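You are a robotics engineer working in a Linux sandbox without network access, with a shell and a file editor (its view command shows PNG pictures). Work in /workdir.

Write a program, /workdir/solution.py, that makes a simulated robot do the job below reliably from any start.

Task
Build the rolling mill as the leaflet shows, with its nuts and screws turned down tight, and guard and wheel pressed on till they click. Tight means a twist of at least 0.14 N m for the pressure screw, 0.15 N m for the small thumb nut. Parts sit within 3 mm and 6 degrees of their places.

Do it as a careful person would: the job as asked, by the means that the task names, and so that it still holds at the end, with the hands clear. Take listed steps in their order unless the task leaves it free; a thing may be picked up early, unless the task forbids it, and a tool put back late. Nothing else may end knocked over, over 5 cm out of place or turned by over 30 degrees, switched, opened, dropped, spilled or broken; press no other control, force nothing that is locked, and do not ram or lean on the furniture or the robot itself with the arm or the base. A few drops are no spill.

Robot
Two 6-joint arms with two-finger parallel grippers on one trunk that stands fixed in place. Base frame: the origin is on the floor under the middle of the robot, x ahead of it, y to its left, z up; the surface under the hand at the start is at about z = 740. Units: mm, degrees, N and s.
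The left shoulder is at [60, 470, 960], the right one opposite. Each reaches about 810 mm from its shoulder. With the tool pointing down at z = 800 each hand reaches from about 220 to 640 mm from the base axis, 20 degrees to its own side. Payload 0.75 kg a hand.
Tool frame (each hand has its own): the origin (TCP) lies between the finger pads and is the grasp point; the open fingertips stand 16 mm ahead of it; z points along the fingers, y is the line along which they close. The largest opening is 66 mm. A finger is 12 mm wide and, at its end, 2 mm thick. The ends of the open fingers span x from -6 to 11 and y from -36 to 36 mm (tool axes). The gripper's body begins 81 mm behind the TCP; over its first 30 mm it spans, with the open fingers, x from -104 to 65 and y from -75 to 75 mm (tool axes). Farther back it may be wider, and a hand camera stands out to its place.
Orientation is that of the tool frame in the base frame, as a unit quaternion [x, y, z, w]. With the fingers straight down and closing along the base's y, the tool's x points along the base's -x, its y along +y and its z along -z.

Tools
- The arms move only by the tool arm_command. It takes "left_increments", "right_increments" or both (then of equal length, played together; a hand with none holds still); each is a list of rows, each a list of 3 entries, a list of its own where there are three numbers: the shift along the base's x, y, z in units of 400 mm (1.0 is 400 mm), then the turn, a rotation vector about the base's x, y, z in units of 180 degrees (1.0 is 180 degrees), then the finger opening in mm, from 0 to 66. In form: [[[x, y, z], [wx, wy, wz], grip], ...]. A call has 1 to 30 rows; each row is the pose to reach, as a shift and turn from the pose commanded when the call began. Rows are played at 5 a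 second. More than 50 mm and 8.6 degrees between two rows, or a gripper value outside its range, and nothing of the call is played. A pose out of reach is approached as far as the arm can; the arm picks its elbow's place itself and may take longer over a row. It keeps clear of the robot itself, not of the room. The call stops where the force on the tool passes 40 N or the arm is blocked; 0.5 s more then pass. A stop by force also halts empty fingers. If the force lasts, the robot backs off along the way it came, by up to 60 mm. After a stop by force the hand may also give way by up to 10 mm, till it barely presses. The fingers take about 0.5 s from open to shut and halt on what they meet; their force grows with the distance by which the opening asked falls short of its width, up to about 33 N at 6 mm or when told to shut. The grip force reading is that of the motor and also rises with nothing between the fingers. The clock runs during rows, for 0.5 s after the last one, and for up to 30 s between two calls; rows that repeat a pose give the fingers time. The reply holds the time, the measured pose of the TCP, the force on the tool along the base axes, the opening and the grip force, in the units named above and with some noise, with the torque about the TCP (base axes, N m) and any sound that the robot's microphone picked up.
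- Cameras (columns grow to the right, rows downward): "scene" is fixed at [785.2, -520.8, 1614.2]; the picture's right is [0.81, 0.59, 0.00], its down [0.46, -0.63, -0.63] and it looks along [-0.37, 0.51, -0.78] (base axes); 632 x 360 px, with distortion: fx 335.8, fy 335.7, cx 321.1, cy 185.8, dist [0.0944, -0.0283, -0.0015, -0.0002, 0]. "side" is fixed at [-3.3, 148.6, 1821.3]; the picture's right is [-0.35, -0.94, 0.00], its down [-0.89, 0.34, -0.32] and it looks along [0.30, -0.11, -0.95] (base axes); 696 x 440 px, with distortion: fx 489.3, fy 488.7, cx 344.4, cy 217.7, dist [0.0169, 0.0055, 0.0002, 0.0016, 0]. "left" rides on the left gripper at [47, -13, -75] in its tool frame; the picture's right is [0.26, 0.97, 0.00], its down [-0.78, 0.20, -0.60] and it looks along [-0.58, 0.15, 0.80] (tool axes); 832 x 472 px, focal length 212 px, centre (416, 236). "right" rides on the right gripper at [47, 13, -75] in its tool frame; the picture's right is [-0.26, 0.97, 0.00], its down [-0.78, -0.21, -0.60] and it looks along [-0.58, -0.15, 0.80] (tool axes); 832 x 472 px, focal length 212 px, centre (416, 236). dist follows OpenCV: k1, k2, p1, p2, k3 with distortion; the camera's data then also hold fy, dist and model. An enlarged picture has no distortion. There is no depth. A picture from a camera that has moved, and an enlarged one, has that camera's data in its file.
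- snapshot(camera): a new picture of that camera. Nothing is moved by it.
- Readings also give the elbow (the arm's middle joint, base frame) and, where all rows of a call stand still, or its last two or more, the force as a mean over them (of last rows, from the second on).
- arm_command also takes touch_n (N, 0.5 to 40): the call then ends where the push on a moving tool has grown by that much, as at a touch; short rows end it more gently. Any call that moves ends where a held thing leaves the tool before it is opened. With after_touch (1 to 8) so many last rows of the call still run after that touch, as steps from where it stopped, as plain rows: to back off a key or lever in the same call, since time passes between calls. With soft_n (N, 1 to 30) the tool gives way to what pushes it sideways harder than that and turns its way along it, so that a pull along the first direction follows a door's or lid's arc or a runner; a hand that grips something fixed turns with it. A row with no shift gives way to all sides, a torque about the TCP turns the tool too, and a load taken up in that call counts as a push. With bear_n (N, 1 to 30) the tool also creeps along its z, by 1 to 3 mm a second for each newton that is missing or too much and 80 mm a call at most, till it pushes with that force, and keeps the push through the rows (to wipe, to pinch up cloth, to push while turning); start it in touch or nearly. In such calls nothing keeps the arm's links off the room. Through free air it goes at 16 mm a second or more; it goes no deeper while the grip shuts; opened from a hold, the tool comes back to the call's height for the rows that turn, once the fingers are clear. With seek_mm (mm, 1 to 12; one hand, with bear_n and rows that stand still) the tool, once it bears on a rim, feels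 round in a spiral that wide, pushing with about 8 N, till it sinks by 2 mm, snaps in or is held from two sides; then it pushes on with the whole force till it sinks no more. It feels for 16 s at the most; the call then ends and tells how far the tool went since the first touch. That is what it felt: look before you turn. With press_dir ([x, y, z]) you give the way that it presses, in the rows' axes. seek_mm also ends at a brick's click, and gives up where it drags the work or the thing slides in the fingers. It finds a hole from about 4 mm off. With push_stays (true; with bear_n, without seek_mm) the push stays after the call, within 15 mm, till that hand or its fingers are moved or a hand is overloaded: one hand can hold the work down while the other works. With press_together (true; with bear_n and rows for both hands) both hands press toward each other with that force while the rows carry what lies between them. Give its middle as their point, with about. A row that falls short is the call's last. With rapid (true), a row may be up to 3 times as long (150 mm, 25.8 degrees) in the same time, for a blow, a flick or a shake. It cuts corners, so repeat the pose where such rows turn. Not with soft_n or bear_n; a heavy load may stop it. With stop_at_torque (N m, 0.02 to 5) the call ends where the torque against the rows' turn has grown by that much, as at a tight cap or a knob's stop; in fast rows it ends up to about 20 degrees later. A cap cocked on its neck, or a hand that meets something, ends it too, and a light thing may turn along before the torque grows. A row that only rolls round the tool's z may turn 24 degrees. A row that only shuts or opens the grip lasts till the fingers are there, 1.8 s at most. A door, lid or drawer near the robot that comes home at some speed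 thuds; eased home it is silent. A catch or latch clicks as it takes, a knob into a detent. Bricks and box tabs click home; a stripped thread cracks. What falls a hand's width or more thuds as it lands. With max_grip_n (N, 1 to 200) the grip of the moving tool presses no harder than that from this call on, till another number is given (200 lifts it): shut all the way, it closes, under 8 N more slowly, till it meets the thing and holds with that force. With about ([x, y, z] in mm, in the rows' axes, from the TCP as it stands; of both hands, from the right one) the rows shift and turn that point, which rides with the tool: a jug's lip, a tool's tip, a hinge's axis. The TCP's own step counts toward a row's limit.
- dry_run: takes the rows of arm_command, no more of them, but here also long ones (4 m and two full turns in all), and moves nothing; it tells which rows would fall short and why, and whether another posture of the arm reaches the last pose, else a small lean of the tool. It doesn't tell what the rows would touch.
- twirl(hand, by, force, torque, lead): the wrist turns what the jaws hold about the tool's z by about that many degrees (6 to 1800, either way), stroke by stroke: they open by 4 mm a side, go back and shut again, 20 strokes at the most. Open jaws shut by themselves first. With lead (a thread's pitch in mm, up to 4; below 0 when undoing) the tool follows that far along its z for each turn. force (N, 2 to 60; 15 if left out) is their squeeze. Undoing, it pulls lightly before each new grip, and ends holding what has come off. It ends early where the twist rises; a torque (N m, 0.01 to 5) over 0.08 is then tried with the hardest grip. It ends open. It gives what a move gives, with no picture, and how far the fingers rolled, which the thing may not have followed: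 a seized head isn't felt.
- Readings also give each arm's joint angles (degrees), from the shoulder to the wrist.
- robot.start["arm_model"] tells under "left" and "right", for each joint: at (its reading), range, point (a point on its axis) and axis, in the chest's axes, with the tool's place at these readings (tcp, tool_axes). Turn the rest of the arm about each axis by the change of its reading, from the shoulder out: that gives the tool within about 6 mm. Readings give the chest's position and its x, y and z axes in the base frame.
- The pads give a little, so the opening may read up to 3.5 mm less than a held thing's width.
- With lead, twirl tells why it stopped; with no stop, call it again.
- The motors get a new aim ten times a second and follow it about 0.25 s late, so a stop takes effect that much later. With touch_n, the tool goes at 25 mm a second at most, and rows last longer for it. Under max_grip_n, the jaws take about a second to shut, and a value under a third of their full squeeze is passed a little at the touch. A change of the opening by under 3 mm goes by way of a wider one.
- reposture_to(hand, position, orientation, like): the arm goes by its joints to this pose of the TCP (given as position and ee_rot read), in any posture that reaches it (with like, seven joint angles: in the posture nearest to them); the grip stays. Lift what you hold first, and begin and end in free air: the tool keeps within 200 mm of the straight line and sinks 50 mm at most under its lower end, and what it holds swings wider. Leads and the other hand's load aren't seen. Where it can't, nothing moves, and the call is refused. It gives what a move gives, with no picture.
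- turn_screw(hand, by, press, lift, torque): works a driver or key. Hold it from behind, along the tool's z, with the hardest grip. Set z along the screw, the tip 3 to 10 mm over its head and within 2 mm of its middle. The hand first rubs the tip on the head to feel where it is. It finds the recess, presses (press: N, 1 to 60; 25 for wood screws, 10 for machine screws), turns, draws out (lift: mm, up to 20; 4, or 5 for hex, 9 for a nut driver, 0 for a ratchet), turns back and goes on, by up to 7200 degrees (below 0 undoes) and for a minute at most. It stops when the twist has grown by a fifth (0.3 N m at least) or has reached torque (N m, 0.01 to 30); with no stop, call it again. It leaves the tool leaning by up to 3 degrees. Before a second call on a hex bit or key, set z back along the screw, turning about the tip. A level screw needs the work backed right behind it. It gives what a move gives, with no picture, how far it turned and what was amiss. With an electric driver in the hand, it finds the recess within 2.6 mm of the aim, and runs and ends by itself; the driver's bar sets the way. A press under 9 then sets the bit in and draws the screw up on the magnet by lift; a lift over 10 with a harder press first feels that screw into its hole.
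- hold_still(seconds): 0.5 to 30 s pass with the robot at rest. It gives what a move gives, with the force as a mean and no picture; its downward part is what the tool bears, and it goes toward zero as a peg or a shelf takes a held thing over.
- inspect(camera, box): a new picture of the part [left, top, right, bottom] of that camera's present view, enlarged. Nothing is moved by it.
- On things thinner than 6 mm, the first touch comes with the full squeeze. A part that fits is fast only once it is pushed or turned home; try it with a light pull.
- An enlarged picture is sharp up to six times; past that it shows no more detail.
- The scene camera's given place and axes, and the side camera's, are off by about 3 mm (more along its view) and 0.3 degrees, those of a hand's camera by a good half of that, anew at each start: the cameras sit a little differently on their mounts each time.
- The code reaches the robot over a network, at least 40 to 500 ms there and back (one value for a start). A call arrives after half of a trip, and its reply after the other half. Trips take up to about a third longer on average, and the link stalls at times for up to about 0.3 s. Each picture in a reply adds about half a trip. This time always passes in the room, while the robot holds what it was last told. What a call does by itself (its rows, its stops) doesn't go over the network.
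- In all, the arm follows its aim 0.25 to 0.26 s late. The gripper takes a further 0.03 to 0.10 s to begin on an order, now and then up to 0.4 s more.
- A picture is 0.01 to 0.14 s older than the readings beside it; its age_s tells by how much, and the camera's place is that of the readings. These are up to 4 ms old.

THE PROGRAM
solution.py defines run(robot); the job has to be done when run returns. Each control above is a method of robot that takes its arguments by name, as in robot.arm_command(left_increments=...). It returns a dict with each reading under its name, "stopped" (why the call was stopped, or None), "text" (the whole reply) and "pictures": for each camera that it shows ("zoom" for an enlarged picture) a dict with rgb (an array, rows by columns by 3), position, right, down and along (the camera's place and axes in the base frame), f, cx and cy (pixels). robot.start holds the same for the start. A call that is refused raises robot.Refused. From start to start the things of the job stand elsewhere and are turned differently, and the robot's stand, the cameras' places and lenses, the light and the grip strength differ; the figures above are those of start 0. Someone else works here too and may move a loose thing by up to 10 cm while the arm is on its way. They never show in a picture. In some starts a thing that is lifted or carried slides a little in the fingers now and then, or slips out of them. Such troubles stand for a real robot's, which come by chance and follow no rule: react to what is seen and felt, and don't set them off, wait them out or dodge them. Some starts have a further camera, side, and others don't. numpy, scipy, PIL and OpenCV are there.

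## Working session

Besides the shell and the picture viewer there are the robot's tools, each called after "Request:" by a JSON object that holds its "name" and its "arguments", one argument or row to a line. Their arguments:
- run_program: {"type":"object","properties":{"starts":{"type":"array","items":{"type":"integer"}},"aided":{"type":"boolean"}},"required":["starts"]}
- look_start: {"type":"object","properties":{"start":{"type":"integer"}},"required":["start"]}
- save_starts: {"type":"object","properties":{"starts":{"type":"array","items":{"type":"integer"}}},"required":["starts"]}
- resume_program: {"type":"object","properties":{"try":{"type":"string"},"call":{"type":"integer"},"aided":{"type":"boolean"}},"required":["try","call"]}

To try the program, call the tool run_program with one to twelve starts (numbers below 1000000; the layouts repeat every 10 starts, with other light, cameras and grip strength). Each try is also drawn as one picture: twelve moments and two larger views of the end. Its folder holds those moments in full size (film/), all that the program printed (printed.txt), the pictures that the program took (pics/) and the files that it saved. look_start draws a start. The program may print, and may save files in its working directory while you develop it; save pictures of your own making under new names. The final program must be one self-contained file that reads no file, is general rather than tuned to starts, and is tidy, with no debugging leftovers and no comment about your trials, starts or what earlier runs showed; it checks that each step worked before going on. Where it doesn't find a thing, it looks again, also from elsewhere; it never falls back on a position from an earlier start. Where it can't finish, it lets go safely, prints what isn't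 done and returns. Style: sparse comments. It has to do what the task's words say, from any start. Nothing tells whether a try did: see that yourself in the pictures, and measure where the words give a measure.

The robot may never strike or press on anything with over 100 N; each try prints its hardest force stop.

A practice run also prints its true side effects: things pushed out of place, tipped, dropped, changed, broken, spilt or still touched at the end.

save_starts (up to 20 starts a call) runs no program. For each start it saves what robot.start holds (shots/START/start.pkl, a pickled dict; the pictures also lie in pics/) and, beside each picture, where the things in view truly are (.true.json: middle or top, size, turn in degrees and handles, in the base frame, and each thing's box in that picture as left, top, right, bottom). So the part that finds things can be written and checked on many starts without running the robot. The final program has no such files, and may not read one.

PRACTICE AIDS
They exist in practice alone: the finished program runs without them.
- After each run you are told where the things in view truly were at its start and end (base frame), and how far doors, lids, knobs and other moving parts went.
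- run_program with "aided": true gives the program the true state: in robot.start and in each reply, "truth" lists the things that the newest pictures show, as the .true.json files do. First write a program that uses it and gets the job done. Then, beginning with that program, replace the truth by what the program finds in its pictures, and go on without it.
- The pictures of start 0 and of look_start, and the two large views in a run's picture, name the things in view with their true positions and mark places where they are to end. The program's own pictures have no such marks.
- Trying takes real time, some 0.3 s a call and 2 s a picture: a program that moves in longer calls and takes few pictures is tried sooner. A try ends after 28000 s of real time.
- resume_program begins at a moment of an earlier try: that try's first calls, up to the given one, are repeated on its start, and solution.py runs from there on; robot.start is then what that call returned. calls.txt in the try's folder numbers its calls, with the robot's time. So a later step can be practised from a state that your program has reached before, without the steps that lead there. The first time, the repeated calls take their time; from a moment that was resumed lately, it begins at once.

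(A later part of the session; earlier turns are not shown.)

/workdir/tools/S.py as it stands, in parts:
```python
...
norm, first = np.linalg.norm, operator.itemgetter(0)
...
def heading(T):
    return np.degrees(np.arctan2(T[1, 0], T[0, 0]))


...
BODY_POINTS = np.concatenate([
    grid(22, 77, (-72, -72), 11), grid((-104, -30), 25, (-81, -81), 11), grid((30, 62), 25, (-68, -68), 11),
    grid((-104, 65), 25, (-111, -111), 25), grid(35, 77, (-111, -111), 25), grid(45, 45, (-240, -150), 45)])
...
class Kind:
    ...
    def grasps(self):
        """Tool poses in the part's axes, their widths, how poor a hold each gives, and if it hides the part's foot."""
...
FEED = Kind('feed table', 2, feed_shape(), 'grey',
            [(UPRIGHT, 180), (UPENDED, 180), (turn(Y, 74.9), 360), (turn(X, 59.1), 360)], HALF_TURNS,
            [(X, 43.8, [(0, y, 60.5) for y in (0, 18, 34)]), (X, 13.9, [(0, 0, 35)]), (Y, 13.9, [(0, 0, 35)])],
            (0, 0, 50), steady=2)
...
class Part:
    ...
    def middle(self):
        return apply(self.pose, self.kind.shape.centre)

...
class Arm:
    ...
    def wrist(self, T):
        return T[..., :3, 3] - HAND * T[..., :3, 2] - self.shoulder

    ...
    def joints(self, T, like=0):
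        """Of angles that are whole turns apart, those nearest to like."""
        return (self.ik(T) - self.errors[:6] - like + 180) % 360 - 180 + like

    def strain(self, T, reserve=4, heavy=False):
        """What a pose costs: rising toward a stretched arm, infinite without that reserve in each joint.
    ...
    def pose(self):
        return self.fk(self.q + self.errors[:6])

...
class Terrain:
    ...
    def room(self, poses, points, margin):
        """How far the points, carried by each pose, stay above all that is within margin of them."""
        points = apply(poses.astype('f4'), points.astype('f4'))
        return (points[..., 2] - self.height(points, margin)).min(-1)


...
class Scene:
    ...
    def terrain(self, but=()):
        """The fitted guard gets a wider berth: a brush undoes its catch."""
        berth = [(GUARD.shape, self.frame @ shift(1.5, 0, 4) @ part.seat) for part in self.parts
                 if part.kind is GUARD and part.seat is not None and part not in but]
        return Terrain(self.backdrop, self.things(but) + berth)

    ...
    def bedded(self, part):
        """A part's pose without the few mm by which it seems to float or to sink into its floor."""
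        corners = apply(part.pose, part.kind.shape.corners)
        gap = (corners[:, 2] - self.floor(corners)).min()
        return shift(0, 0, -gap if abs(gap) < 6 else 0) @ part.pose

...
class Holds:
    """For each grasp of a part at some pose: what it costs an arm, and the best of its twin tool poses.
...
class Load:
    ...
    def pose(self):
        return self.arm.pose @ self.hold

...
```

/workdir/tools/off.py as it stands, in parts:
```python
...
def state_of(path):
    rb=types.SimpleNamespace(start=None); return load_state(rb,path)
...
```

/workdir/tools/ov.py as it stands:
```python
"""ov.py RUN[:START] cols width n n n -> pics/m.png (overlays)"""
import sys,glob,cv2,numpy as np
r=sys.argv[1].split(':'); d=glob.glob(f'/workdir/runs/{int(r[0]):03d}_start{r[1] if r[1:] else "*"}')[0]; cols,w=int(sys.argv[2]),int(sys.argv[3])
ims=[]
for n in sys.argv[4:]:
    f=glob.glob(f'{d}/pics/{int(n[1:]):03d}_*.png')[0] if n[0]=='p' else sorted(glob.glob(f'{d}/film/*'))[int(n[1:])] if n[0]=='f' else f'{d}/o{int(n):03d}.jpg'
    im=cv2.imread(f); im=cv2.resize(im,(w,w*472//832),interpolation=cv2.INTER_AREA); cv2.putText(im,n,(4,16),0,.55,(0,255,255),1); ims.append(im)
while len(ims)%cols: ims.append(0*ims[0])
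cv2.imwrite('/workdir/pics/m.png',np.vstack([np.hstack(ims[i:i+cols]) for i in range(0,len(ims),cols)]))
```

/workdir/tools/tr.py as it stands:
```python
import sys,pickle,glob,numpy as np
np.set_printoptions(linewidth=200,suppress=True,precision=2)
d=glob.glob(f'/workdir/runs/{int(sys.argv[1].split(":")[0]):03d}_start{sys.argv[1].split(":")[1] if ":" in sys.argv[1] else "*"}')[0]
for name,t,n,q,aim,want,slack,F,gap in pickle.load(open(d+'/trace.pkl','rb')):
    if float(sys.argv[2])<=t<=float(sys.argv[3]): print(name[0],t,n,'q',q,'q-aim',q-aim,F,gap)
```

```bash
cd /workdir; for s in 51 58 59 60; do echo "== $s"; tools/T 42 $s; grep -n "SOUND" runs/042_start$s/log.txt; done
```

```text
== 51
155:haul 63.87 stay [351.72] (([44.29]), ([363., 0.]), -108, ['feed table', 'pressure screw'], [[[0.8, 0.0, -0.6], [-45.5, 31.0, 6
218:STOP left 299.80 row 3 : the force on the tool passed its limit at 40 N (the readings are from after the stop) [-14.2 5.9 -1.2
219:STOP right 299.80 row 3 : the force on the tool passed its limit at 40 N (the readings are from after the stop) [ -8.1 -14.7 -
221:STOP left 301.10 row 4 : the force on the tool passed its limit at 40 N (the readings are from after the stop) [-12.6 4. 0.4]
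222:STOP right 301.10 row 4 : the force on the tool passed its limit at 40 N (the readings are from after the stop) [-11.8 -17. 1.
224:STOP left 302.50 row 4 : the force on the tool passed its limit at 40 N (the readings are from after the stop) [-7.4 0.9 1. ]
225:STOP right 302.50 row 4 : the force on the tool passed its limit at 40 N (the readings are from after the stop) [-16.8 -21.4 4
227:STOP left 303.80 row 3 : the force on the tool passed its limit at 40 N (the readings are from after the stop) [-11.2 5. 0.1]
228:STOP right 303.80 row 3 : the force on the tool passed its limit at 40 N (the readings are from after the stop) [ -9.7 -17.6 0
230:STOP left 305.10 row 3 : the force on the tool passed its limit at 40 N (the readings are from after the stop) [-5.6 0.4 0.1]
231:STOP right 305.10 row 3 : the force on the tool passed its limit at 40 N (the readings are from after the stop) [-15.5 -18.5 5
233:STOP left 306.70 row 5 : the force on the tool passed its limit at 40 N (the readings are from after the stop) [-17.8 6.7 1.8]
234:STOP right 306.70 row 5 : the force on the tool passed its limit at 40 N (the readings are from after the stop) [-12.2 -15.5 3
236:STOP left 308.10 row 4 : the force on the tool passed its limit at 40 N (the readings are from after the stop) [-3.7 -1.6 -1.1
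237:STOP right 308.10 row 4 : the force on the tool passed its limit at 40 N (the readings are from after the stop) [-15.8 -20. 5.
239:STOP left 309.70 row 5 : the force on the tool passed its limit at 40 N (the readings are from after the stop) [-13.7 5.2 0.8]
240:STOP right 309.70 row 5 : the force on the tool passed its limit at 40 N (the readings are from after the stop) [-11.4 -16.9 2
246:haul 35.21 stay [49.21] None
<289:0@386> <326:1@432> <375:2@489> <421:3@542> <486:4@632> <527:5@682> <559:6@730> <595:7@785> <632:8@834> <675:9@884> 761:SOUND 993.70 heard: snap
<764:10@1001> <805:11@1049> <893:12@1181> <954:13@1335> <1004:14@1475> <1068:15@1643> <1148:16@1834> <1217:17@2000> <1273:18@2149> 1303:SOUND 2195.10 heard: snap
<1306:19@2202> 
761:SOUND 993.70 heard: snap
1303:SOUND 2195.10 heard: snap
== 58
134:haul 87.71 stay [354.64] (([47.03]), ([374., 77.]), -91, ['feed table', 'half bearing', 'half bearing', 'nut'], [[[0.0, 0.6, -
260:haul 35.11 stay [49.11] None
263:lost half bearing [377.87 244.1 755.98]
264:TROUBLE the half bearing is not where it was
<323:0@492> <378:1@575> <428:2@638> <463:3@685> <507:4@741> <552:5@793> <592:6@846> <629:7@890> <694:8@1002> <733:9@1057> 800:SOUND 1162.50 heard: snap
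<803:10@1168> <857:11@1235> <923:12@1325> <978:13@1509> <1026:14@1672> 1058:TROUBLE the nut cannot be fitted as it is held
<1117:15@1900> <1168:16@2090> <1227:17@2256> <1280:18@2408> 1308:SOUND 2451.10 heard: snap
<1311:19@2456> 
800:SOUND 1162.50 heard: snap
1308:SOUND 2451.10 heard: snap
== 59
113:haul 114.18 stay [595.01] (([46.93]), ([429., 132.]), 129, ['guard', 'half bearing'], [[[-0.8, 0.0, -0.6], [45.5, -31.0, 62.0]
186:haul 33.07 stay [47.07] None
<230:0@336> 243:TROUBLE there is no grasp for the half bearing
<279:1@400> <331:2@461> <373:3@514> 418:lost double bearing [ 497.95 -437.75 759.93]
<458:4@645> <495:5@693> <531:6@728> 582:UNSEAT half bearing
583:TROUBLE the half bearing is not in its place
630:UNSEAT half bearing
631:TROUBLE the half bearing is not in its place
<667:7@871> <708:8@913> 721:TROUBLE the fingers have missed the feed table
726:lost feed table [ 739.1 -176.45 771.88]
727:TROUBLE the feed table is not where it was
739:TROUBLE there is no way to bring a feed table to its place
742:TROUBLE there is no way to bring a feed table to its place
747:TROUBLE there is no way to bring a feed table to its place
751:TROUBLE there is no way to bring a feed table to its place
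755:TROUBLE there is no way to bring a feed table to its place
759:TROUBLE there is no way to bring a feed table to its place
760:FAILED 9 feed table there is no way to bring a feed table to its place
802:SOUND 1045.40 heard: snap
<804:10@1052> <857:11@1108> 879:TROUBLE the hand met something by the yoke
882:lost yoke [ 675.97 -329.21 747.38]
883:TROUBLE the yoke is not where it was
<971:12@1239> <1046:13@1404> 1062:STOP right 1439.50 row 7 : the arm was blocked (hand on something outside) [-5.4 -8.3 -1. ]
1069:STOP right 1446.30 row 1 : the force on the tool passed its limit at 40 N (the readings are from after the stop) [2.4 1.8 3.9
1071:TROUBLE something is in the way of putting the nut down
<1136:14@1602> <1191:15@1752> <1266:16@1918> <1345:17@2082> <1405:18@2233> 1438:SOUND 2286.20 heard: snap
<1441:19@2291> 
802:SOUND 1045.40 heard: snap
1438:SOUND 2286.20 heard: snap
== 60
432:haul 88.49 stay [277.89] (([76.84]), ([385., 88.]), 118, ['half bearing'], [[[0.0, 0.6, -0.8], [45.5, -31.0, 62.0]], [[0.0, -0
472:haul 63.47 stay [77.47] None
<509:0@647> <545:1@697> <593:2@754> <633:3@802> <670:4@850> <738:5@941> <774:6@985> <813:7@1032> <858:8@1085> <920:9@1180> 1000:SOUND 1283.80 heard: snap
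<1003:10@1289> <1051:11@1337> <1090:12@1376> <1153:13@1552> <1212:14@1727> <1271:15@1910> <1356:16@2113> 1361:lost pressure screw [ 289.13 -350.74 756.87]
1362:TROUBLE the pressure screw is not where it was
<1443:17@2305> <1504:18@2474> 1535:SOUND 2529.40 heard: snap
<1538:19@2536> 
1000:SOUND 1283.80 heard: snap
1535:SOUND 2529.40 heard: snap
```

```bash
cd /workdir && tools/P 42 59 708 762; echo; W=200 tools/P 42 51 150 156;  W=220 tools/P 42 51 205 248
```

```text
DONE 8 feed table 913.60
route feed table 24.55 right [438. -66. 748.6] 836.40
 examine feed table 0.64 [0.72 0.92 0.07 1.] [-0.21 -0.25 -0.18 5.71 -0.34 -5.78]
 [o128] spot grey [780.95 -66.81 750.] None
pick right feed table [739.1 -176.45 771.88] cost 12.08 1.66 0.64 tilt 49.69 open 66.00 43.80 askew -40 lead inf
 creep [-0.38 0.08 0.46 -1.79 1.02 -0.59] [-16.5 -9.3 5.4]
 creep [-0.28 -0.07 0.25 -0.21 -0.24 0.41] [-19.2 -10.7 4.2]
 creep [-0.08 -0.06 0.07 0.72 -0. -0.41] [-17.2 -9.5 5.2]
 creep [0.07 -0.15 -0. -0.22 0.66 0.89] [-20.2 -11.9 4.3]
 creep [-0.09 -0.16 0.03 0.92 -0.75 -0.34] [-21.2 -10.9 4.4]
 gap 46.50 [10.1 5.9 3.]
TROUBLE the fingers have missed the feed table
route feed table 27.25 right [438. -66. 748.6] 942.80
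 examine feed table 0.09 [0.23 0.24 0.21 0.95] [0.62 -1.89 3.9 5.56 -0.21 -1.75]
 [o129]lost feed table [739.1 -176.45 771.88]
TROUBLE the feed table is not where it was
 settle [0.1 -0.01 -0.37 -0.85 -0.27 -1.] [0.16 -0.01 -0.22 -0.65 -0.18 -0.31] 949.40
 spot red [734.74 -358.93 750.] None
 spot grey [818.18 -56.72 750.] None
 spot grey [812.46 -214.34 750.] ('feed table', (0.592886449109312), ([775.92, -203.24, 753.]))
 examine feed table 0.64 [0.81 0.66 0.02 1.] [-0.15 -0.14 -0.15 4.33 -0.55 -5.07]
 [o130] spot red [624.43 -297.6 750.] None
TROUBLE there is no way to bring a feed table to its place
 examine feed table 0.63 [0.82 0.61 0.02 1.] [0.18 -0.1 0.08 0.2 0.18 -0.52]
 [o131]TROUBLE there is no way to bring a feed table to its place
 examine feed table 0.60 [0.8 0.58 0.01 1.] [0.09 -0.04 0.01 0.08 0.05 0.05]
 [o132] spot grey [673.42 -342.45 750.] None
TROUBLE there is no way to bring a feed table to its place
 examine feed table 0.57 [0.79 0.55 0.03 1.] [0.06 -0.01 0.05 0.31 -0.27 -0.07]
 [o133]TROUBLE there is no way to bring a feed table to its place
 examine feed table 0.58 [0.77 0.59 0.02 1.] [-0.25 0.26 -0.02 0.16 0.1 0.57]
 [o134]TROUBLE there is no way to bring a feed table to its place
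 examine feed table 0.57 [0.76 0.59 0.03 1.] [-0. 0.08 0. -0.12 0.06 0.07]
 [o135]TROUBLE there is no way to bring a feed table to its place
FAILED 9 feed table there is no way to bring a feed table to its place
SAVED failed9 clock 990.00 call 702
route guard 3.70 left seat 919.70

board 0.97 0.78 [-0.25 -0.24 -0.72 1.14 -0.12 -1.11] [487.04 327.79 738.89] -3.44
board 0.86 0.75 [0.12 -0.01 0.15 -0.37 -0.9 -0.33] [477.63 -218.9 739.67] 0.15
missing [] [('long ', [521.0, 326.0, 774.0], 0.52, 999), ('short', [583.0, 334.0, 777.0], 0.54, 999), ('feed ', [318.0, -390.0, 778.0], 0.82, 999), ('feed ', [357.0, -15.0, 776.0], 0.56, 999), ('guard
SAVED surveyed clock 168.60 call 116
 63.87 0.00 1.02 1.80
haul 63.87 stay [351.72] (([44.29]), ([363., 0.]), -108, ['feed table', 'pressure screw'], [[[0.8, 0.0, -0.6], [-45.5, 31.0, 62.0]], [[0.0, 0.6, -0.8], [45.5, -31.0, 62.0]]])
 examine feed table 0.92 [0.92 1. 0. 1.] [-0.19 0.42 -0. 0.91 2.69 -3.56]
 creep [0.04 -0.09 -0.01 -0.14 -0.66 0.27] [-12.1 5.7 3.8]
 creep [0.14 0.01 -0.03 -1.13 0.44 -1.] [-11.9 7.5 4.7]
 creep [0.02 -0.13 -0.23 0.71 -2.19 0.29] [-12.5 7.5 5.6]
 creep [0.11 -0.03 -0.25 -1. -0.11 0.22] [-12.5 7. 5.3]
 gap 29.80 [-15.3 8. 4.9]
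 frame 0.81 0.62 [-0.02 0.17 0.07 -0.34 1.26 0.33]
 [o009] [o010] creep [0.04 0.06 0.03 -0.32 0.64 -0.16] [-10.5 -16.4 4.]
 creep [0.04 0.08 0.04 0.8 -1.28 -0.47] [-10. -15.8 3.6]
 creep [-0.04 -0.28 -0.11 -0.13 0.53 0.32] [-10.7 -17.4 3.8]
 creep [-0.16 -0.13 0.22 1.12 -0.54 1.42] [-10.5 -17. 4.7]
 gap 15.90 [-12.6 -17.3 4.1]
STOP left 299.80 stopped in row 3 (right hand): the force on the tool passed its limit at 40 N (the readings are from after the stop); the commanded pose is now the measured one [-14.2 5.9 -1.2]
STOP right 299.80 stopped in row 3 (right hand): the force on the tool passed its limit at 40 N (the readings are from after the stop); the commanded pose is now the measured one [-8.1 -14.7 -1.]
 haul [0. 0. 17.78 129.8 43.31 0.] (([0., 0., 0.]), ([-14.2, 5.9, -1.2]), 29.8) (([0., 0., 0.]), ([-8.1, -14.7, -1.]), 15.9)
STOP left 301.10 stopped in row 4 (right hand): the force on the tool passed its limit at 40 N (the readings are from after the stop); the commanded pose is now the measured one [-12.6 4. 0.4]
STOP right 301.10 stopped in row 4 (right hand): the force on the tool passed its limit at 40 N (the readings are from after the stop); the commanded pose is now the measured one [-11.8 -17. 1.4]
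 haul [0. 0. 16.62 123.2 40.09 0.] (([0., 0., 0.]), ([-12.6, 4. , 0.4]), 29.8) (([0., 0., 0.]), ([-11.8, -17. , 1.4]), 15.9)
STOP left 302.50 stopped in row 4 (right hand): the force on the tool passed its limit at 40 N (the readings are from after the stop); the commanded pose is now the measured one [-7.4 0.9 1.]
STOP right 302.50 stopped in row 4 (right hand): the force on the tool passed its limit at 40 N (the readings are from after the stop); the commanded pose is now the measured one [-16.8 -21.4 4.3]
 haul [0. 0. 15.21 113.14 36.45 0.] (([0., 0., 0.]), ([-7.4, 0.9, 1.]), 29.8) (([0., 0., 0.]), ([-16.8, -21.4, 4.3]), 15.9)
STOP left 303.80 stopped in row 3 (right hand): the force on the tool passed its limit at 40 N (the readings are from after the stop); the commanded pose is now the measured one [-11.2 5. 0.1]
STOP right 303.80 stopped in row 3 (right hand): the force on the tool passed its limit at 40 N (the readings are from after the stop); the commanded pose is now the measured one [-9.7 -17.6 0.9]
 haul [0. 0. 14.97 109.28 35.09 0.] (([0., 0., 0.]), ([-11.2, 5. , 0.1]), 29.8) (([0., 0., 0.]), ([-9.7, -17.6, 0.9]), 15.9)
STOP left 305.10 stopped in row 3 (right hand): the force on the tool passed its limit at 40 N (the readings are from after the stop); the commanded pose is now the measured one [-5.6 0.4 0.1]
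STOP right 305.10 stopped in row 3 (right hand): the force on the tool passed its limit at 40 N (the readings are from after the stop); the commanded pose is now the measured one [-15.5 -18.5 5.2]
 haul [0. 0. 13.78 101.54 31.38 0.] (([0., 0., 0.]), ([-5.6, 0.4, 0.1]), 29.8) (([0., 0., 0.]), ([-15.5, -18.5, 5.2]), 15.9)
STOP left 306.70 stopped in row 5 (right hand): the force on the tool passed its limit at 40 N (the readings are from after the stop); the commanded pose is now the measured one [-17.8 6.7 1.8]
STOP right 306.70 stopped in row 5 (right hand): the force on the tool passed its limit at 40 N (the readings are from after the stop); the commanded pose is now the measured one [-12.2 -15.5 3.6]
 haul [0. 0. 12.56 91.68 28.66 0.] (([0., 0., 0.]), ([-17.8, 6.7, 1.8]), 29.8) (([0., 0., 0.]), ([-12.2, -15.5, 3.6]), 15.9)
STOP left 308.10 stopped in row 4 (right hand): the force on the tool passed its limit at 40 N (the readings are from after the stop); the commanded pose is now the measured one [-3.7 -1.6 -1.1]
STOP right 308.10 stopped in row 4 (right hand): the force on the tool passed its limit at 40 N (the readings are from after the stop); the commanded pose is now the measured one [-15.8 -20. 5.8]
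 haul [0. 0. 11.17 82.09 24.34 0.] (([0., 0., 0.]), ([-3.7, -1.6, -1.1]), 29.8) (([0., 0., 0.]), ([-15.8, -20. , 5.8]), 15.9)
STOP left 309.70 stopped in row 5 (right hand): the force on the tool passed its limit at 40 N (the readings are from after the stop); the commanded pose is now the measured one [-13.7 5.2 0.8]
STOP right 309.70 stopped in row 5 (right hand): the force on the tool passed its limit at 40 N (the readings are from after the stop); the commanded pose is now the measured one [-11.4 -16.9 2.7]
 haul [0. 0. 9.64 71.26 20.55 0.] (([0., 0., 0.]), ([-13.7, 5.2, 0.8]), 29.8) (([0., 0., 0.]), ([-11.4, -16.9, 2.7]), 15.9)
 haul [0. 0. 1.28 12.35 2.53 0.] (([11.39, 3.56, 0.31]), ([13.8, -7.2, -15.]), 29.9) (([12.53, 1.89, 0.96]), ([10.7, 14. , -15.]), 15.9)
 haul [0. 0. 0.24 -0.59 1.29 0.] (([10.93, 4.78, 0.56]), ([18.7, -14.2, -18.4]), 29.9) (([11.98, 2.67, 1.15]), ([13.3, 19.7, -19.7]), 15.9)
 refind 0.83 0.70 [0.06 0.26 -0.44 -3.19 2.09 1.09] [359.22 3.37] -108.24
haul 35.21 stay [49.21] None
SAVED hauled clock 328.70 call 209
route half bearing 4.77 left seat 327.40
```

```bash
cd /workdir && python3 tools/ov.py 42:59 2 700 128 129 130 135; grep -n "feed" runs/0{36,39,40}_start*9/log.txt | grep "pick\|TROUBLE\|lost\|FAILED" | cut -c1-230; grep -A6 "pick right feed table \[73" runs/0*_start*9/log.txt | grep "gap\|pick" | cut -c1-200
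```

```text
runs/036_start39/log.txt:550:pick right feed table [370.88 -83.4 772.83] cost 0.33 1.03 0.10 tilt 30.59 open 55.80 43.80 askew 0
runs/036_start39/log.txt:582:TROUBLE there is no way to bring a feed table to its place
runs/036_start39/log.txt:583:TROUBLE there is no way to bring a feed table to its place
runs/036_start39/log.txt:584:TROUBLE there is no way to bring a feed table to its place
runs/036_start39/log.txt:585:TROUBLE there is no way to bring a feed table to its place
runs/036_start39/log.txt:586:TROUBLE there is no way to bring a feed table to its place
runs/036_start39/log.txt:587:FAILED 9 feed table there is no way to bring a feed table to its placegrep: runs/039_start*9/log.txt: No such file or directory
```

View /workdir/pics/m.png

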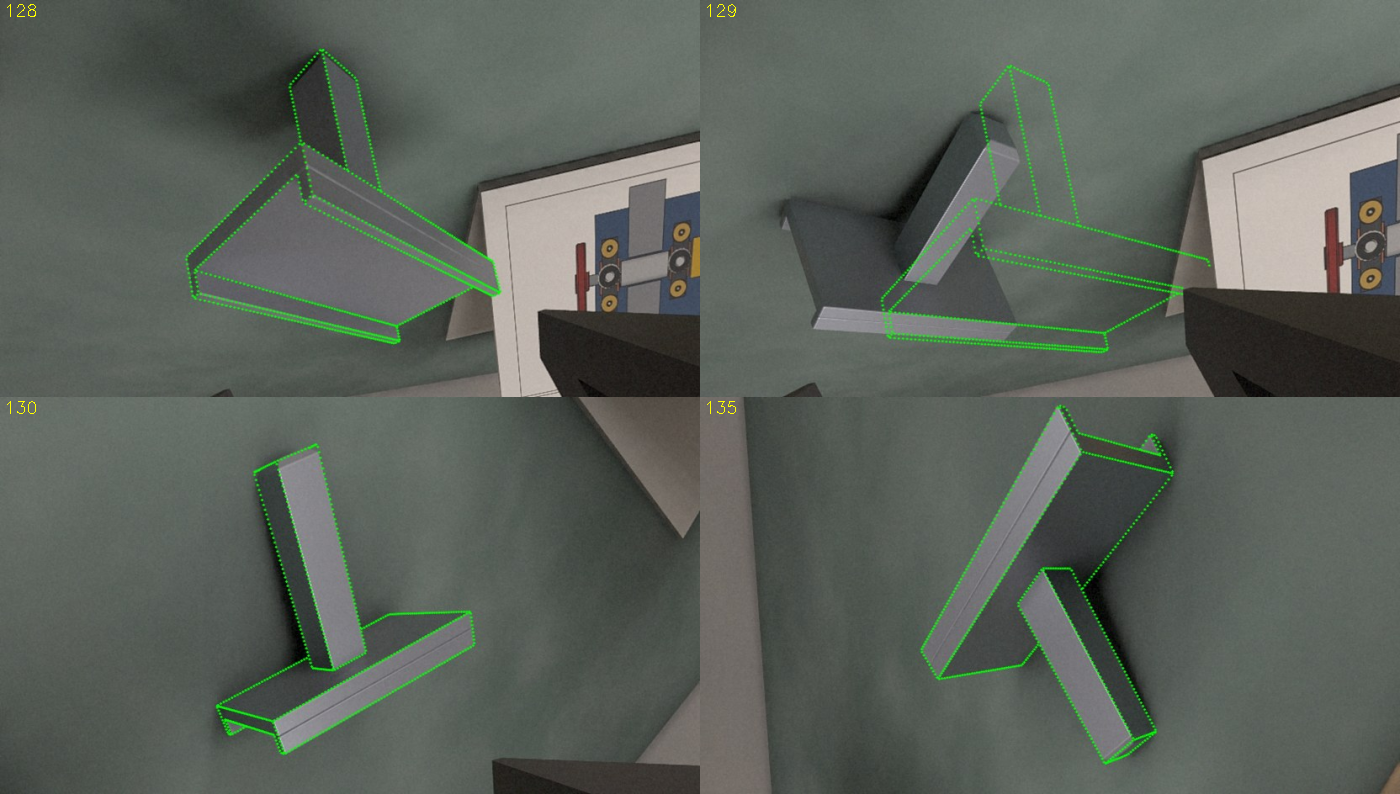

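```bash
cd /workdir && grep -n "feed" runs/040_start49/log.txt | grep "pick\|TROUBLE\|lost\|FAILED\|route\|held" | cut -c1-230; grep -n -A9 "pick right feed" runs/040_start49/log.txt | grep "gap" ; cat src/14_kinds.py; grep -n "askew -\?[1-9]" runs/03[6-9]*/log.txt runs/04*/log.txt | cut -c1-200
```

```text
# ---------------------------------------------------------------- kinds of parts

class Kind:
    """rests: (attitude, the yaw within which it looks different); twins: turns that change nothing."""

    def __init__(self, name, count, shape, colour, rests, twins, pinches, balance=None, steady=4):
        self.name, self.count, self.shape, self.colour = name, count, shape, colour
        self.rests, self.steady, self.twins, self.pinches = rests, steady, np.array(twins), pinches
        self.balance = shape.centre if balance is None else np.array(balance)
        self.heavy = 'roller' in name
        self.clearest = 0.65 if self.heavy or name == 'wheel' else 0.85

    def attitudes(self, leaning=False):
        if leaning:
            leans = [turn(axis, 24) for axis in (X, Y, -X, -Y)]
            return np.concatenate([turn(Z, np.arange(0, 360, 15)) @ lean @ rest
                                   for rest, yaw in self.rests for lean in leans[:max(yaw // 90, 1)]])
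        return np.concatenate([turn(Z, np.arange(0, yaw, 12)) @ rest for rest, yaw in self.rests])

    def grasps(self):
        """Tool poses in the part's axes, their widths, how poor a hold each gives, and if it hides the part's foot."""
        pad, found = grid(5.5, (0, 0), (-9, 15.5), 1.8), []
        for axis, width, centres in self.pinches:
            across = np.roll(axis, 1)
            start = np.eye(4)
            start[:3, :3] = np.c_[np.cross(axis, across), axis, across]
            skin = [pad + (0, side * (width / 2 - 0.7), 0) for side in SIGNS]
            for centre, slant in itertools.product(centres, range(0, 360, 10)):
                poses = shift(centre) @ turn(axis, slant) @ start @ shift(np.outer(np.arange(-62, 4, 2.0), Z))
                touch = np.logical_and(*(self.shape.distance(apply(poses, side)) < 0 for side in skin))
                for k in touch.any(1).argmax() + np.array([2, 3, 4, 6, 9]):
                    if k >= len(poses) or touch[k].sum() < 10:
                        continue
                    lever = norm(np.cross(apply(poses[k], pad[touch[k]].mean(0)) - self.balance, axis))
                    shallow = max(pad[touch[k], 2].min() - 7, 0)
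                    cost = 30 / touch[k].sum() + lever * self.shape.radius / 1200 + (shallow / 3) ** 2
                    found += [(tool, width, cost, self.hides_foot(tool)) for tool in poses[k] @ HALF_TURNS @ shift(-PAD)
                              if self.shape.distance(apply(tool, hand_points(width + 3))).min() > 0.3]
        return [np.array(column) for column in zip(*found)]

    def same_pose(self, A, B, mm=4):
        return (alike(A @ self.twins, B) & (norm(apply(A, self.shape.centre) - apply(B, self.shape.centre)) < mm)).any()

    def hides_foot(self, tool):
        if self not in TALL:
            return False
        foot = self.shape.points[self.shape.points[:, 2] < 1]
        return np.any([self.shape.hides(foot, eye) for eye in apply(tool, EYES)], 0).mean() > 0.85


def about(point, T):
    return shift(point) @ T @ shift(-np.array(point))


UPRIGHT, UPENDED, ON_SIDE, ON_END = np.eye(4), turn(X, 180), turn(Y, 90), turn(X, 90)
HALF_TURNS = turn(Z, [0, 180])
SPINS = np.arange(0, 360, 15)

HALF = Kind('half bearing', 4, bearing_shape(16, [16]), 'copper',
            [(UPRIGHT, 180), (UPENDED, 180), (ON_SIDE, 360), (ON_END, 360)], HALF_TURNS,
            [(X, 25, [(0, 0, 4.5), (0, 13, 8)]), (Y, 42, [(0, 0, 8)]), (Z, 16, [(0, 13, 8)])])
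DOUBLE = Kind('double bearing', 2, bearing_shape(33.2, [0, 33.2]), 'brass',
              [(UPRIGHT, 180), (ON_SIDE, 180), (ON_END, 180)],
              [*HALF_TURNS, *about((0, 0, 16.6), UPENDED @ HALF_TURNS)],
              [(X, 25, [(0, 0, 16.6), (0, 13, 24), (0, -13, 24)]), (Y, 42, [(0, 0, 16.6)]),
               (Z, 33.2, [(0, 13, 16.6)])])
LONG, SHORT = (Kind(name + ' roller', 1, shape, 'grey', [(UPRIGHT, 360)], turn(X, SPINS),
                    [(Y, 32, [(-7, 0, 0)])], (-7, 0, 0))
               for name, shape in (('long', roller_shape(73, stub=True)), ('short', roller_shape(60))))
FEED = Kind('feed table', 2, feed_shape(), 'grey',
            [(UPRIGHT, 180), (UPENDED, 180), (turn(Y, 74.9), 360), (turn(X, 59.1), 360)], HALF_TURNS,
            [(X, 43.8, [(0, y, 60.5) for y in (0, 18, 34)]), (X, 13.9, [(0, 0, 35)]), (Y, 13.9, [(0, 0, 35)])],
            (0, 0, 50), steady=2)
GUARD = Kind('guard', 1, guard_shape(), 'brass',
             [(UPRIGHT, 360), (ON_SIDE, 360), (turn(Y, -90), 360), (ON_END, 360), (turn(X, -90), 360)], [UPRIGHT],
             [(Y, 49, [(0, 0, z) for z in (90, 75, 50)]), (X, 20.4, [(0, y, z) for y in (22, -22) for z in (92, 70)])])
YOKE = Kind('yoke', 2, yoke_shape(), 'grey', [(UPRIGHT, 180), (ON_END, 360), (turn(X, 175), 180), (ON_SIDE, 360)],
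            HALF_TURNS, [(X, 20, [(0, y, 7) for y in (0, 18, 34)]), (Z, 14, [(0, y, 7) for y in (22, 36)])], steady=2)
NUT = Kind('nut', 4, nut_shape(), 'brass', [(UPRIGHT, 1), (UPENDED, 1), (ON_END, 360), (turn(X, 52), 360)],
           turn(Z, SPINS), [(Y, 22.3, [(0, 0, 10)])], (0, 0, 9), steady=3)
SCREW = Kind('pressure screw', 2, screw_shape(), 'grey', [(UPRIGHT, 1), (UPENDED, 1), (turn(X, 76.8), 360)],
             turn(Z, SPINS), [(Y, 29.4, [(0, 0, 53.6)])], (0, 0, 45), steady=3)
WHEEL = Kind('wheel', 1, wheel_shape(), 'red', [(UPRIGHT, 360), (ON_SIDE, 1), (turn(Y, -90), 1)],
             turn(X, SPINS), [(X, 12.2, [(0, 0, 30)])], (0, 0, 0), steady=0)
TALL, SNAPPING = (FEED, GUARD, SCREW), (GUARD, WHEEL)
# Turns after which a part looks nearly, but not quite, the same, and which of its axes they reverse.
LOOKALIKES = {HALF: (about((0, 0, 8), UPENDED), 2), YOKE: (about((0, 0, 7), UPENDED), 2),
              NUT: (about((0, 0, 10), UPENDED), 2), GUARD: (HALF_TURNS[1], 0), WHEEL: (HALF_TURNS[1], 0)}
KINDS = LONG, SHORT, FEED, GUARD, WHEEL, YOKE, SCREW, DOUBLE, HALF, NUT
runs/036_start39/log.txt:1419:pick left pressure screw [593.85 -61.41 776.91] cost 11.15 1.43 0.67 tilt 59.96 open 61.40 29.40 askew 12
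runs/038_start42/log.txt:381:pick left half bearing [667.13 343.82 747.36] cost 7.68 1.72 3.04 tilt 20.23 open 57.00 25 askew -12 lead 95.66
runs/038_start45/log.txt:587:pick right feed table [ 633.92 -247.37 771.45] cost 7.30 1.17 0.46 tilt 29.86 open 66.00 43.80 askew -12 lead inf
runs/039_start47/log.txt:888:pick left yoke [ 438.86 -134.61 758.35] cost 10.75 3.04 0.60 tilt 39.96 open 48.00 20 askew 30 lead 43.03
runs/039_start52/log.txt:599:pick left half bearing [667.23 343.42 745.05] cost 6.87 1.59 3.72 tilt 22.14 open 57.00 25 askew -12 lead 44.35
runs/041_start55/log.txt:611:pick right feed table [ 633.42 -247.65 770.57] cost 6.44 1.02 0.06 tilt 39.73 open 66.00 43.80 askew -12 lead inf
runs/041_start57/log.txt:728:pick left yoke [ 439.87 -133.7 758.07] cost 11.77 2.70 1.00 tilt 50.04 open 52.00 20 askew 40 lead 47.98
runs/042_start59/log.txt:714:pick right feed table [ 739.1 -176.45 771.88] cost 12.08 1.66 0.64 tilt 49.69 open 66.00 43.80 askew -40 lead inf
```

```bash
cd /workdir && cat src/12_models.py | head -120; cat src/35_terrain.py
```

```text
def frame_shape():
    """x runs along the rollers toward the wheel; the origin is on the table between the cheeks."""
    s = Shape()
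    s.block((-85.3, 61.3), 73.3, (0, 16), edges=False)
    for side, z in itertools.product(SIGNS, (4.7, 13.3)):
        s.rod(X, (-85.3, 61.3), 2.7, (0, side * 72.8, z), rims=())
        s.rod(Y, (-73.3, 73.3), 2.7, (side * 72.8 - 12, 0, z), rims=())
    for a in SIGNS:
        cheek = (a * 37.6, a * 53.4)
        s.block(cheek, 16, (16, 44))
        for b in SIGNS:
            s.block(cheek, (b * 16, b * 46), (16, 112.1))
            s.block(cheek, (b * 16, b * 46), (112.1, 114), inset=1.85)
            s.rod(Z, (114, 140), 3, (a * 45.5, b * 34, 0), rims=())
            s.block(13.8, (a * 58 + b * 7.5, a * 58 + b * 13.8), (16, 36))
            s.block((b * 7.5, b * 13.8), (a * 50.5, a * 65.5), (16, 36))
    s.block((-77.4, -63.5), 19.1, (16, 26))
    return s.finish(2.0)


def bearing_shape(height, grooves):
    s = Shape()
    for a in SIGNS:
        s.block(12.5, (a * 7.4, a * 15.5), (0, height))
        s.block(12.5, (a * 5.5, a * 7.4), (2.5 * (0 in grooves), height - 2.5), edges=False)
        for b in SIGNS:
            s.block((b * 8.6, b * 12.5), (a * 15.5, a * 21), (0, height))
        for z in grooves:
            s.ring((a * 12.5, 0, z), X, 7.4, count=10, arc=(180, 360) if z else (0, 180))
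        if 0 not in grooves:
            s.line(np.array([(a * 12.5, -7.4, 0), (a * 12.5, 7.4, 0)]))
    s.block(12.5, 7.4, (7.3 * (0 in grooves), height - 7.3), edges=False)
    return s.finish(0.8)


def roller_shape(end, stub=False):
    s = Shape()
    s.rod(X, (-29.5, 29.5), 16)
    s.rod(X, (-31, 31), 14.5)
    s.rod(X, (-61.3, -31), 7, rims=(False, True))
    s.rod(X, (31, end), 7)
    s.rod(X, (-73.1, -61.3), 17.3)
    if stub:
        s.rod(X, (end, 88), 5)
    return s.finish(1.5)


def feed_shape():
    s = Shape()
    s.block(6.95, 6.95, (0, 55.3))
    s.block(21.9, 40, (55.3, 60))
    for a in SIGNS:
        s.block((a * 19.3, a * 21.9), 40, (60, 65.8))
    return s.finish(1.2)


def guard_shape():
    s = Shape()
    s.block((-10.2, -7.2), 21.6, (0, 98))
    s.block(10.2, 24.5, (98, 101))
    for a in SIGNS:
        s.block(10.2, (a * 21.6, a * 24.5), (0, 98))
    return s.finish(1.5)


def yoke_shape():
    s = Shape()
    s.block(10, 46, (0, 14))
    s.rod(Z, (14, 17.5), 9)
    s.ring((0, 0, 17.5), Z, 5.2)
    for y, z in itertools.product((-34, 34), (0, 14)):
        s.ring((0, y, z), Z, 3.6, count=16)
    s.ring((0, 0, 0), Z, 4.3, count=16)
    return s.finish(1.0)


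def nut_shape():
    s = Shape()
    s.rod(Z, (4.8, 15), 11.22)
    s.rod(Z, (0, 4.8), 7.2)
    for z in (0, 15):
        s.ring((0, 0, z), Z, 3.5, count=16)
    return s.finish(0.6)


def screw_shape():
    s = Shape()
    s.rod(Z, (46.6, 60.6), 14.7)
    s.rod(Z, (0, 46.6), 3.75)
    s.ring((0, 0, 60.6), Z, 5.65)
    return s.finish(0.8)


def wheel_shape():
    s = Shape()
    s.rod(X, (-4, 4), 48)
    s.rod(X, (-10, 7.5), 12.1)
    for a in range(0, 360, 30):
        s.solids.append(np.concatenate([circle((x, 0, 0), X, radius, 2, (a, a + 30))
                                        for x in (-6, 6) for radius in (40, 46)]))
    for x, radius in ((-6.1, 46), (6.1, 46), (-6.1, 39), (6.1, 39), (-10, 6.85), (7.5, 6.85)):
        s.ring((x, 0, 0), X, radius, count=48 if radius > 10 else 24)
    return s.finish(1.5)


def roller_board_shape():
    s = Shape()
    s.block(135, 111, (0, 8.6))
    for x, y in itertools.product((35, 97.6), (58, -34)):
        s.block((x - 14, x + 14), (y - 4.5, y + 4.5), (8.6, 35), edges=False)
    return s.finish(4)


def wheel_board_shape():
    s = Shape()
    s.block(144, 124.4, (0, 8.6))
    boxes = [(-29.6, y, 13.8, 13.8, 26.5) for y in (92.2, 14.1)] + [(90, -25.7, 20.7, 7.9, 16.5)]
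    boxes += [(90.4, y, 40, 4, 29.5) for y in (-81.6, -101.7)]
    boxes += [(x, y, 3.8, 11.6, 16.3) for x in (-52.7, -16.8) for y in (-51.8, -103.7)]


# ---------------------------------------------------------------- room to move

CORNER, EXTENT = np.array([100, -800]), np.array([852, 1600])
CELL = 4
CELLS = np.dstack(np.mgrid[:EXTENT[0]:CELL, :EXTENT[1]:CELL]) + CORNER + CELL / 2


def footprint(canvas, points, value, cell=1):
    cells = np.round(((points[:, :2] - CORNER) / cell)[:, ::-1] * 8).astype('i4')
    cv2.fillConvexPoly(canvas, cv2.convexHull(cells), float(value), shift=3)


def sample(chart, points):
    """What a chart of the table, of any fineness, holds under the points."""
    cells = (points[..., :2] - CORNER + 0.5) * (len(chart) / EXTENT[0])
    cells = np.clip(cells, 0, np.array(chart.shape) - 1).astype('i4')
    return chart[cells[..., 0], cells[..., 1]]


class Terrain:
    """The height of whatever stands on the table, a cell to the mm."""

    def __init__(self, backdrop, things):
        heights = np.full(EXTENT, TABLE, 'f4')
        heights[:PLATFORM[0] - CORNER[0] - 12] = PLATFORM[1] - 12
        for shape, T in things:
            for solid, faces in zip(shape.solids, np.split(shape.faces @ inv(T), shape.starts[1:])):
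                solid, roof = apply(T, solid), faces[faces[:, 2] > 0.05]
                low = np.clip(solid[:, :2].min(0) - CORNER, 0, EXTENT - 1).astype(int)
                high = np.clip(solid[:, :2].max(0) - CORNER + 2, 1, EXTENT).astype(int)
                patch, covered = heights[low[0]:high[0], low[1]:high[1]], np.zeros(high - low, 'u1')
                footprint(covered, solid[:, :2] - low, 1)
                cells = np.nonzero(covered)
                tops = -((np.transpose(cells) + low + CORNER) @ roof[:, :2].T + roof[:, 3]) / roof[:, 2]
                patch[cells] = np.maximum(patch[cells], np.clip(tops.min(1), solid[:, 2].mean(), solid[:, 2].max()))
        self.maps = {0: np.maximum(heights, backdrop.repeat(CELL, 0).repeat(CELL, 1))}

    def height(self, points, margin):
        if margin not in self.maps:
            disc = cv2.getStructuringElement(cv2.MORPH_ELLIPSE if margin < 8 else cv2.MORPH_RECT,
                                             (2 * margin + 1,) * 2)
            self.maps[margin] = cv2.dilate(self.maps[0], disc)
        return sample(self.maps[margin], points)

    def room(self, poses, points, margin):
        """How far the points, carried by each pose, stay above all that is within margin of them."""
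        points = apply(poses.astype('f4'), points.astype('f4'))
        return (points[..., 2] - self.height(points, margin)).min(-1)


def charted(views, masks, z):
    """For each cell of the table, the share of the views of it in which it lies in the mask."""
    points = np.dstack([CELLS, np.full(CELLS.shape[:2], z)])
    votes, weights = np.zeros((2, *CELLS.shape[:2]))
    for view, mask in zip(views, masks):
        pixels = view.project(points).astype('f4')
        mask, seen = (cv2.remap(m.astype('u1'), pixels, None, cv2.INTER_NEAREST)
                      for m in (mask, view.uncovered(margin=4)))
        weight = seen * (300 / norm(points - view.pose[:3, 3], axis=2)) ** 4
        votes, weights = votes + weight * mask, weights + weight
    return votes / (weights + 0.01)
```

```bash
cd /workdir/tools && cat > t31.py <<'E'
from off import *
import S
f=state_of('/workdir/runs/042_start59/hauled.pkl'); sc=f.scene
p=max((p for p in sc.parts if p.kind is FEED),key=lambda p:p.middle[0]); print(p.pose, heading(p.pose))
arm=sc.arms[1]; terrain=sc.terrain([p]); pose=sc.bedded(p)
for askew in (0,12,-12,21,-21,30,-30,40,-40):
    h=Holds(arm,FEED,pose,terrain,askew=askew); k=(h.cost+FEED.grasps[2]).argmin()
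    print(askew,h.cost[k],FEED.grasps[2][k],FEED.grasps[1][k],h.tool[k][:3,2],h.tool[k][:3,3],norm(arm.wrist(h.tool[k])))
tools=pose@FEED.twins[:,None]@FEED.grasps[0]
w=norm(arm.wrist(tools),axis=-1); 
for t,k in np.transpose(np.unravel_index(np.argsort(w.ravel())[:400:16],w.shape)):
    T=tools[t,k]; print(w[t,k].round(),FEED.grasps[1][k],T[:3,2],T[:3,3],arm.strain(T[None]),terrain.room(T,BODY_POINTS,4),arm.joints(T))
print([(q.kind.name,q.middle.round()) for q in sc.parts if norm(q.middle-p.middle)<250])
E
python3 t31.py; cd ..; sed -n 120,180p src/12_models.py; python3 tools/tr.py 42:59 930 946
```

```text
[[  -0.76   -0.65    0.01  733.2 ]
 [   0.65   -0.76    0.   -176.19]
 [   0.      0.01    1.    744.76]
 [   0.      0.      0.      1.  ]] 139.26994465373897
0 inf 4.231525074880024 43.8 [-0.65 -0.76  0.01] [ 766.15 -138.16  796.28] 980.2154516959779
12 inf 4.231525074880024 43.8 [-0.48 -0.88  0.01] [ 766.15 -138.16  796.28] 963.3797270778022
-12 inf 4.231525074880024 43.8 [-0.8  -0.61  0.01] [ 766.15 -138.15  796.28] 990.5022130938221
21 inf 4.231525074880024 43.8 [-0.34 -0.94  0.01] [ 766.16 -138.17  796.28] 946.6945599186746
-21 inf 4.231525074880024 43.8 [-0.88 -0.47  0.01] [ 766.15 -138.15  796.28] 993.7676676327435
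30 inf 4.231525074880024 43.8 [-0.19 -0.98  0.01] [ 766.16 -138.17  796.28] 926.7885780248955
-30 11.425654514958772 3.014183129965142 43.8 [ 0.72  0.25 -0.65] [ 736.26 -172.67  817.75] 586.9344276973633
40 inf 4.231525074880024 43.8 [-0.01 -1.    0.01] [ 766.16 -138.17  796.28] 901.2544519434072
-40 12.189372890947567 2.3110544804031434 43.8 [ 0.63  0.1  -0.77] [ 709.2  -199.69  811.01] 579.618276629268
536.0 43.8 [ 0.64  0.75 -0.18] [ 700.29 -214.69  807.91] [2.61] -81.53118375572376 [  11.46   63.28   67.41  122.96   45.06 -139.2 ]
538.0 43.8 [ 0.64  0.75 -0.18] [ 703.03 -211.52  809.97] [2.58] -78.81005338463001 [  11.74   63.55   66.26  122.5    44.42 -138.3 ]
541.0 43.8 [ 0.61  0.71 -0.35] [ 704.38 -209.97  814.83] [1.84] -60.326600706903264 [  12.46   59.8    65.36  106.13   35.5  -122.76]
544.0 43.8 [ 0.61  0.71 -0.35] [ 706.17 -207.87  807.97] [1.84] -66.95977941784076 [  12.63   61.15   64.02  106.29   35.36 -122.83]
546.0 43.8 [ 0.56  0.66 -0.5 ] [ 701.05 -213.81  805.37] [1.02] -30.26606082045305 [13.07 58.5  63.11 83.99 30.9  78.06]
548.0 43.8 [ 0.64  0.75 -0.18] [ 710.93 -202.35  810.94] [2.49] -69.59436871786602 [  12.52   65.19   62.31  121.22   42.71 -135.87]
549.0 43.8 [ 0.65  0.76 -0.01] [ 706.17 -207.85  804.79] [inf] -86.45912980032153 [  11.85   69.93   61.53  132.04   53.2  -145.62]
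552.0 43.8 [ 0.61  0.71 -0.35] [ 713.68 -199.17  816.11] [1.7] -52.21192922373302 [  13.35   61.92   60.45  102.97   34.14 -118.3 ]
555.0 43.8 [ 0.61  0.71 -0.35] [ 715.52 -197.    806.53] [1.35] -104.8118942740839 [ 13.52  63.71  58.76 103.23  34.01  61.49]
557.0 43.8 [ 0.56  0.66 -0.5 ] [ 710.44 -202.9   806.22] [1.04] -52.93683079513721 [ 13.94  60.92  57.81  79.41  30.63 -96.11]
561.0 43.8 [0.64 0.75 0.17] [ 702.23 -212.4   796.43] [inf] -99.69520951039158 [  11.65   76.84   56.25  138.88   62.92 -150.24]
563.0 43.8 [0.64 0.75 0.17] [ 705.93 -208.12  800.56] [inf] -123.67971304687671 [  12.02   76.99   54.83  138.79   61.79 -149.5 ]
565.0 43.8 [ 0.61  0.71 -0.35] [ 723.6  -187.63  808.51] [inf] -101.28973851236515 [14.26 65.75 53.92 99.6  32.89 66.29]
568.0 43.8 [0.64 0.75 0.17] [ 706.95 -206.88  789.55] [inf] -172.6970205071848 [ 12.13  79.31  52.16 138.76  61.48  30.7 ]
569.0 43.8 [ 0.56  0.66 -0.5 ] [ 719.86 -191.97  808.21] [1.3] -80.73898694547825 [14.78 63.56 51.83 74.   30.74 90.61]
573.0 43.8 [0.64 0.75 0.17] [ 710.81 -202.4   790.56] [inf] -170.80718896421604 [ 12.51  80.18  49.87 138.59  60.23  31.56]
576.0 43.8 [ 0.65  0.76 -0.01] [ 727.   -183.63  796.61] [inf] -146.07666443218477 [ 13.85  76.91  47.53 129.62  47.5   40.1 ]
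579.0 43.8 [ 0.56  0.66 -0.5 ] [ 728.23 -182.26  811.14] [inf] -78.59042737516575 [15.49 66.22 45.67 68.42 31.31 97.45]
582.0 43.8 [0.64 0.75 0.17] [ 720.55 -191.11  795.23] [inf] -124.28847769531421 [  13.44   82.32   43.81  137.86   56.87 -145.94]
585.0 43.8 [0.64 0.75 0.17] [ 720.13 -191.57  787.01] [inf] -157.7621789574623 [ 13.4   83.92  42.16 137.79  56.84  34.13]
588.0 43.8 [ 0.5   0.58 -0.65] [ 723.34 -187.98  819.14] [inf] -9.54516341467388 [ 16.17  65.67  39.45  43.35  38.26 -58.34]
591.0 43.8 [0.62 0.71 0.34] [ 710.54 -202.73  792.2 ] [inf] -143.16460672649555 [  13.04   89.09   37.27  143.76   65.65 -148.83]
594.0 43.8 [ 0.42  0.49 -0.77] [ 711.49 -201.71  813.49] [inf] -10.384897108668156 [ 16.51  66.21  34.67  28.93  47.8  134.16]
597.0 43.8 [0.62 0.71 0.34] [ 716.69 -195.6   795.57] [inf] -137.05456239520572 [  13.62   91.2    31.82  143.28   62.72 -146.98]
600.0 43.8 [ 0.56  0.66 -0.5 ] [ 744.69 -163.16  814.93] [inf] -8.734221577644348 [ 16.83  74.77  27.34  54.7   35.07 -65.76]
[('feed table', array([ 733., -176.,  778.])), ('wheel', array([ 617., -257.,  794.])), ('yoke', array([ 673., -327.,  754.])), ('pressure screw', array([ 548., -180.,  776.])), ('pressure screw', array([592., -62., 777.]))]
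    boxes += [(x, y, 3.8, 11.6, 16.3) for x in (-52.7, -16.8) for y in (-51.8, -103.7)]
    for x, y, dx, dy, top in boxes:
        s.block((x - dx, x + dx), (y - dy, y + dy), (8.6, top))
    for y in (100.2, 38.2):
        s.rod(Z, (8.6, 38), 10.9, (90.2, y, 0))
    for k in range(4):
        s.rod(Z, (8.6, 15), 2.6, (-119.7, 90.3 - 58 * k, 0))
    return s.finish(4)


# The middle of the pads, and the places round a hand's camera, in the tool's axes.
PAD = np.array([4.0, 0, 0])
EYES = np.array([(x, y, -75) for x in (37, 57) for y in (13, -13)])
# Sections through the +y finger of shut jaws: z, from x, to x, from y, to y.
FINGER = ((16, -3, 10.5, 0, 2.5), (0, -7, 12, 0, 8), (-40, -23, 21, 2, 27),
          (-55, -29, 28, 4, 29), (-78, -21, 21, 4, 29))
KNUCKLE = ((-45, -26, 25, 3, 28), (-50, -29, 28, 4, 29), (-58, -29, 28, 4, 29), (-63, -21, 22, 4, 29))


@functools.lru_cache
def finger_shape(gap):
    s = Shape()
    for side, sections in itertools.product(SIGNS, (FINGER[:3] + ((-78, -21, 21, 4, 29),), KNUCKLE)):
        s.solids.append(np.array([(x, side * (gap / 2 + y), z) for z, x0, x1, y0, y1 in sections
                                  for x in (x0 - 1, x1 + 1) for y in (y0 - 1, y1 + 1)]))
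    return s.finish()


def grid(x, y, z, spacing):
    sides = [np.linspace(*span(s), int(np.ceil(np.ptp(span(s)) / spacing)) + 1) for s in (x, y, z)]
    return np.stack(np.meshgrid(*sides), -1).reshape(-1, 3)


def finger_points():
    """Points on the skin of the +y finger when the jaws are shut."""
    points = []
    for z in (15.5, 12, 8, 4, 0, -5, -10, -16, -22, -30, -38, -46, -55, -65):
        x0, x1, y0, y1 = (np.interp(-z, [-row[0] for row in FINGER], [row[k] for row in FINGER])
                          for k in range(1, 5))
        slab = grid((x0, x1), (y0, y1), (z, z), 4.5 if z > -12 else 7)
        points.append(slab[np.isin(slab[:, 0], (x0, x1)) | np.isin(slab[:, 1], (y0, y1))])
    return np.concatenate(points)


FINGER_POINTS = finger_points()
BODY_POINTS = np.concatenate([
    grid(22, 77, (-72, -72), 11), grid((-104, -30), 25, (-81, -81), 11), grid((30, 62), 25, (-68, -68), 11),
    grid((-104, 65), 25, (-111, -111), 25), grid(35, 77, (-111, -111), 25), grid(45, 45, (-240, -150), 45)])


def finger_skin(gap):
    finger = FINGER_POINTS + (0, gap / 2, 0)
    return np.r_[finger, finger * (1, -1, 1)]


def hand_points(gap):
    return np.r_[finger_skin(gap), BODY_POINTS]


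FRAME = frame_shape()
BOARDS = roller_board_shape(), wheel_board_shape()
r 930.3 5 q [ 26.83  52.98  62.84 -40.57  21.03  51.25] q-aim [-0.17  0.45  0.24 -0.39 -0.5   0.35] [4.4 2.3 2.9] 65.7
r 931.2 2 q [ 26.83  54.34  60.72 -38.8   21.59  48.85] q-aim [ 0.17  0.26  1.33 -0.19 -0.24  0.16] [-16.5  -9.3   5.4] 65.7
r 932.4 2 q [ 26.53  56.01  58.12 -37.46  22.11  47.4 ] q-aim [ 0.15  0.26  1.23  0.17 -0.22 -0.  ] [-19.2 -10.7   4.2] 65.7
r 933.4 2 q [ 26.35  57.99  55.19 -35.85  22.76  45.84] q-aim [ 0.13  0.54  0.83  0.26 -0.13 -0.15] [-17.2  -9.5   5.2] 65.7
r 934.4 2 q [ 26.29  59.4   53.01 -34.85  23.24  44.85] q-aim [ 0.22  0.29  1.18 -0.22 -0.29  0.37] [-20.2 -11.9   4.3] 65.7
r 935.5 2 q [ 25.98  61.49  49.89 -33.18  23.98  42.73] q-aim [ 0.1   0.52  0.94 -0.21 -0.42  0.3 ] [-21.2 -10.9   4.4] 65.7
r 937.0 1 q [ 26.04  61.57  49.33 -33.48  24.02  43.06] q-aim [ 0.16  0.59  0.38 -0.51 -0.39  0.63] [10.1  5.9  3. ] 46.5
r 938.9 1 q [ 26.05  61.57  49.32 -33.76  23.99  43.17] q-aim [ 0.17  0.6   0.38 -0.79 -0.41  0.74] [1.4 0.2 0.5] 65.9
r 940.6 6 q [ 26.88  52.95  62.46 -40.39  21.31  51.11] q-aim [-0.1   3.1  -0.17  0.14  0.22  0.06] [15.8  8.4 -7.3] 65.9
r 942.8 8 q [ 26.9   49.17  61.6  -33.42  24.98  43.57] q-aim [-0.09  3.11  0.57  0.22 -0.15  0.06] [-1.2 -1.3 -7.5] 65.9
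r 946.0 8 q [ 27.23  50.39  66.36 -42.72  20.75  53.8 ] q-aim [-0.05  0.27  0.39 -0.51  0.22  0.59] [3.  2.3 4.2] 65.9
```

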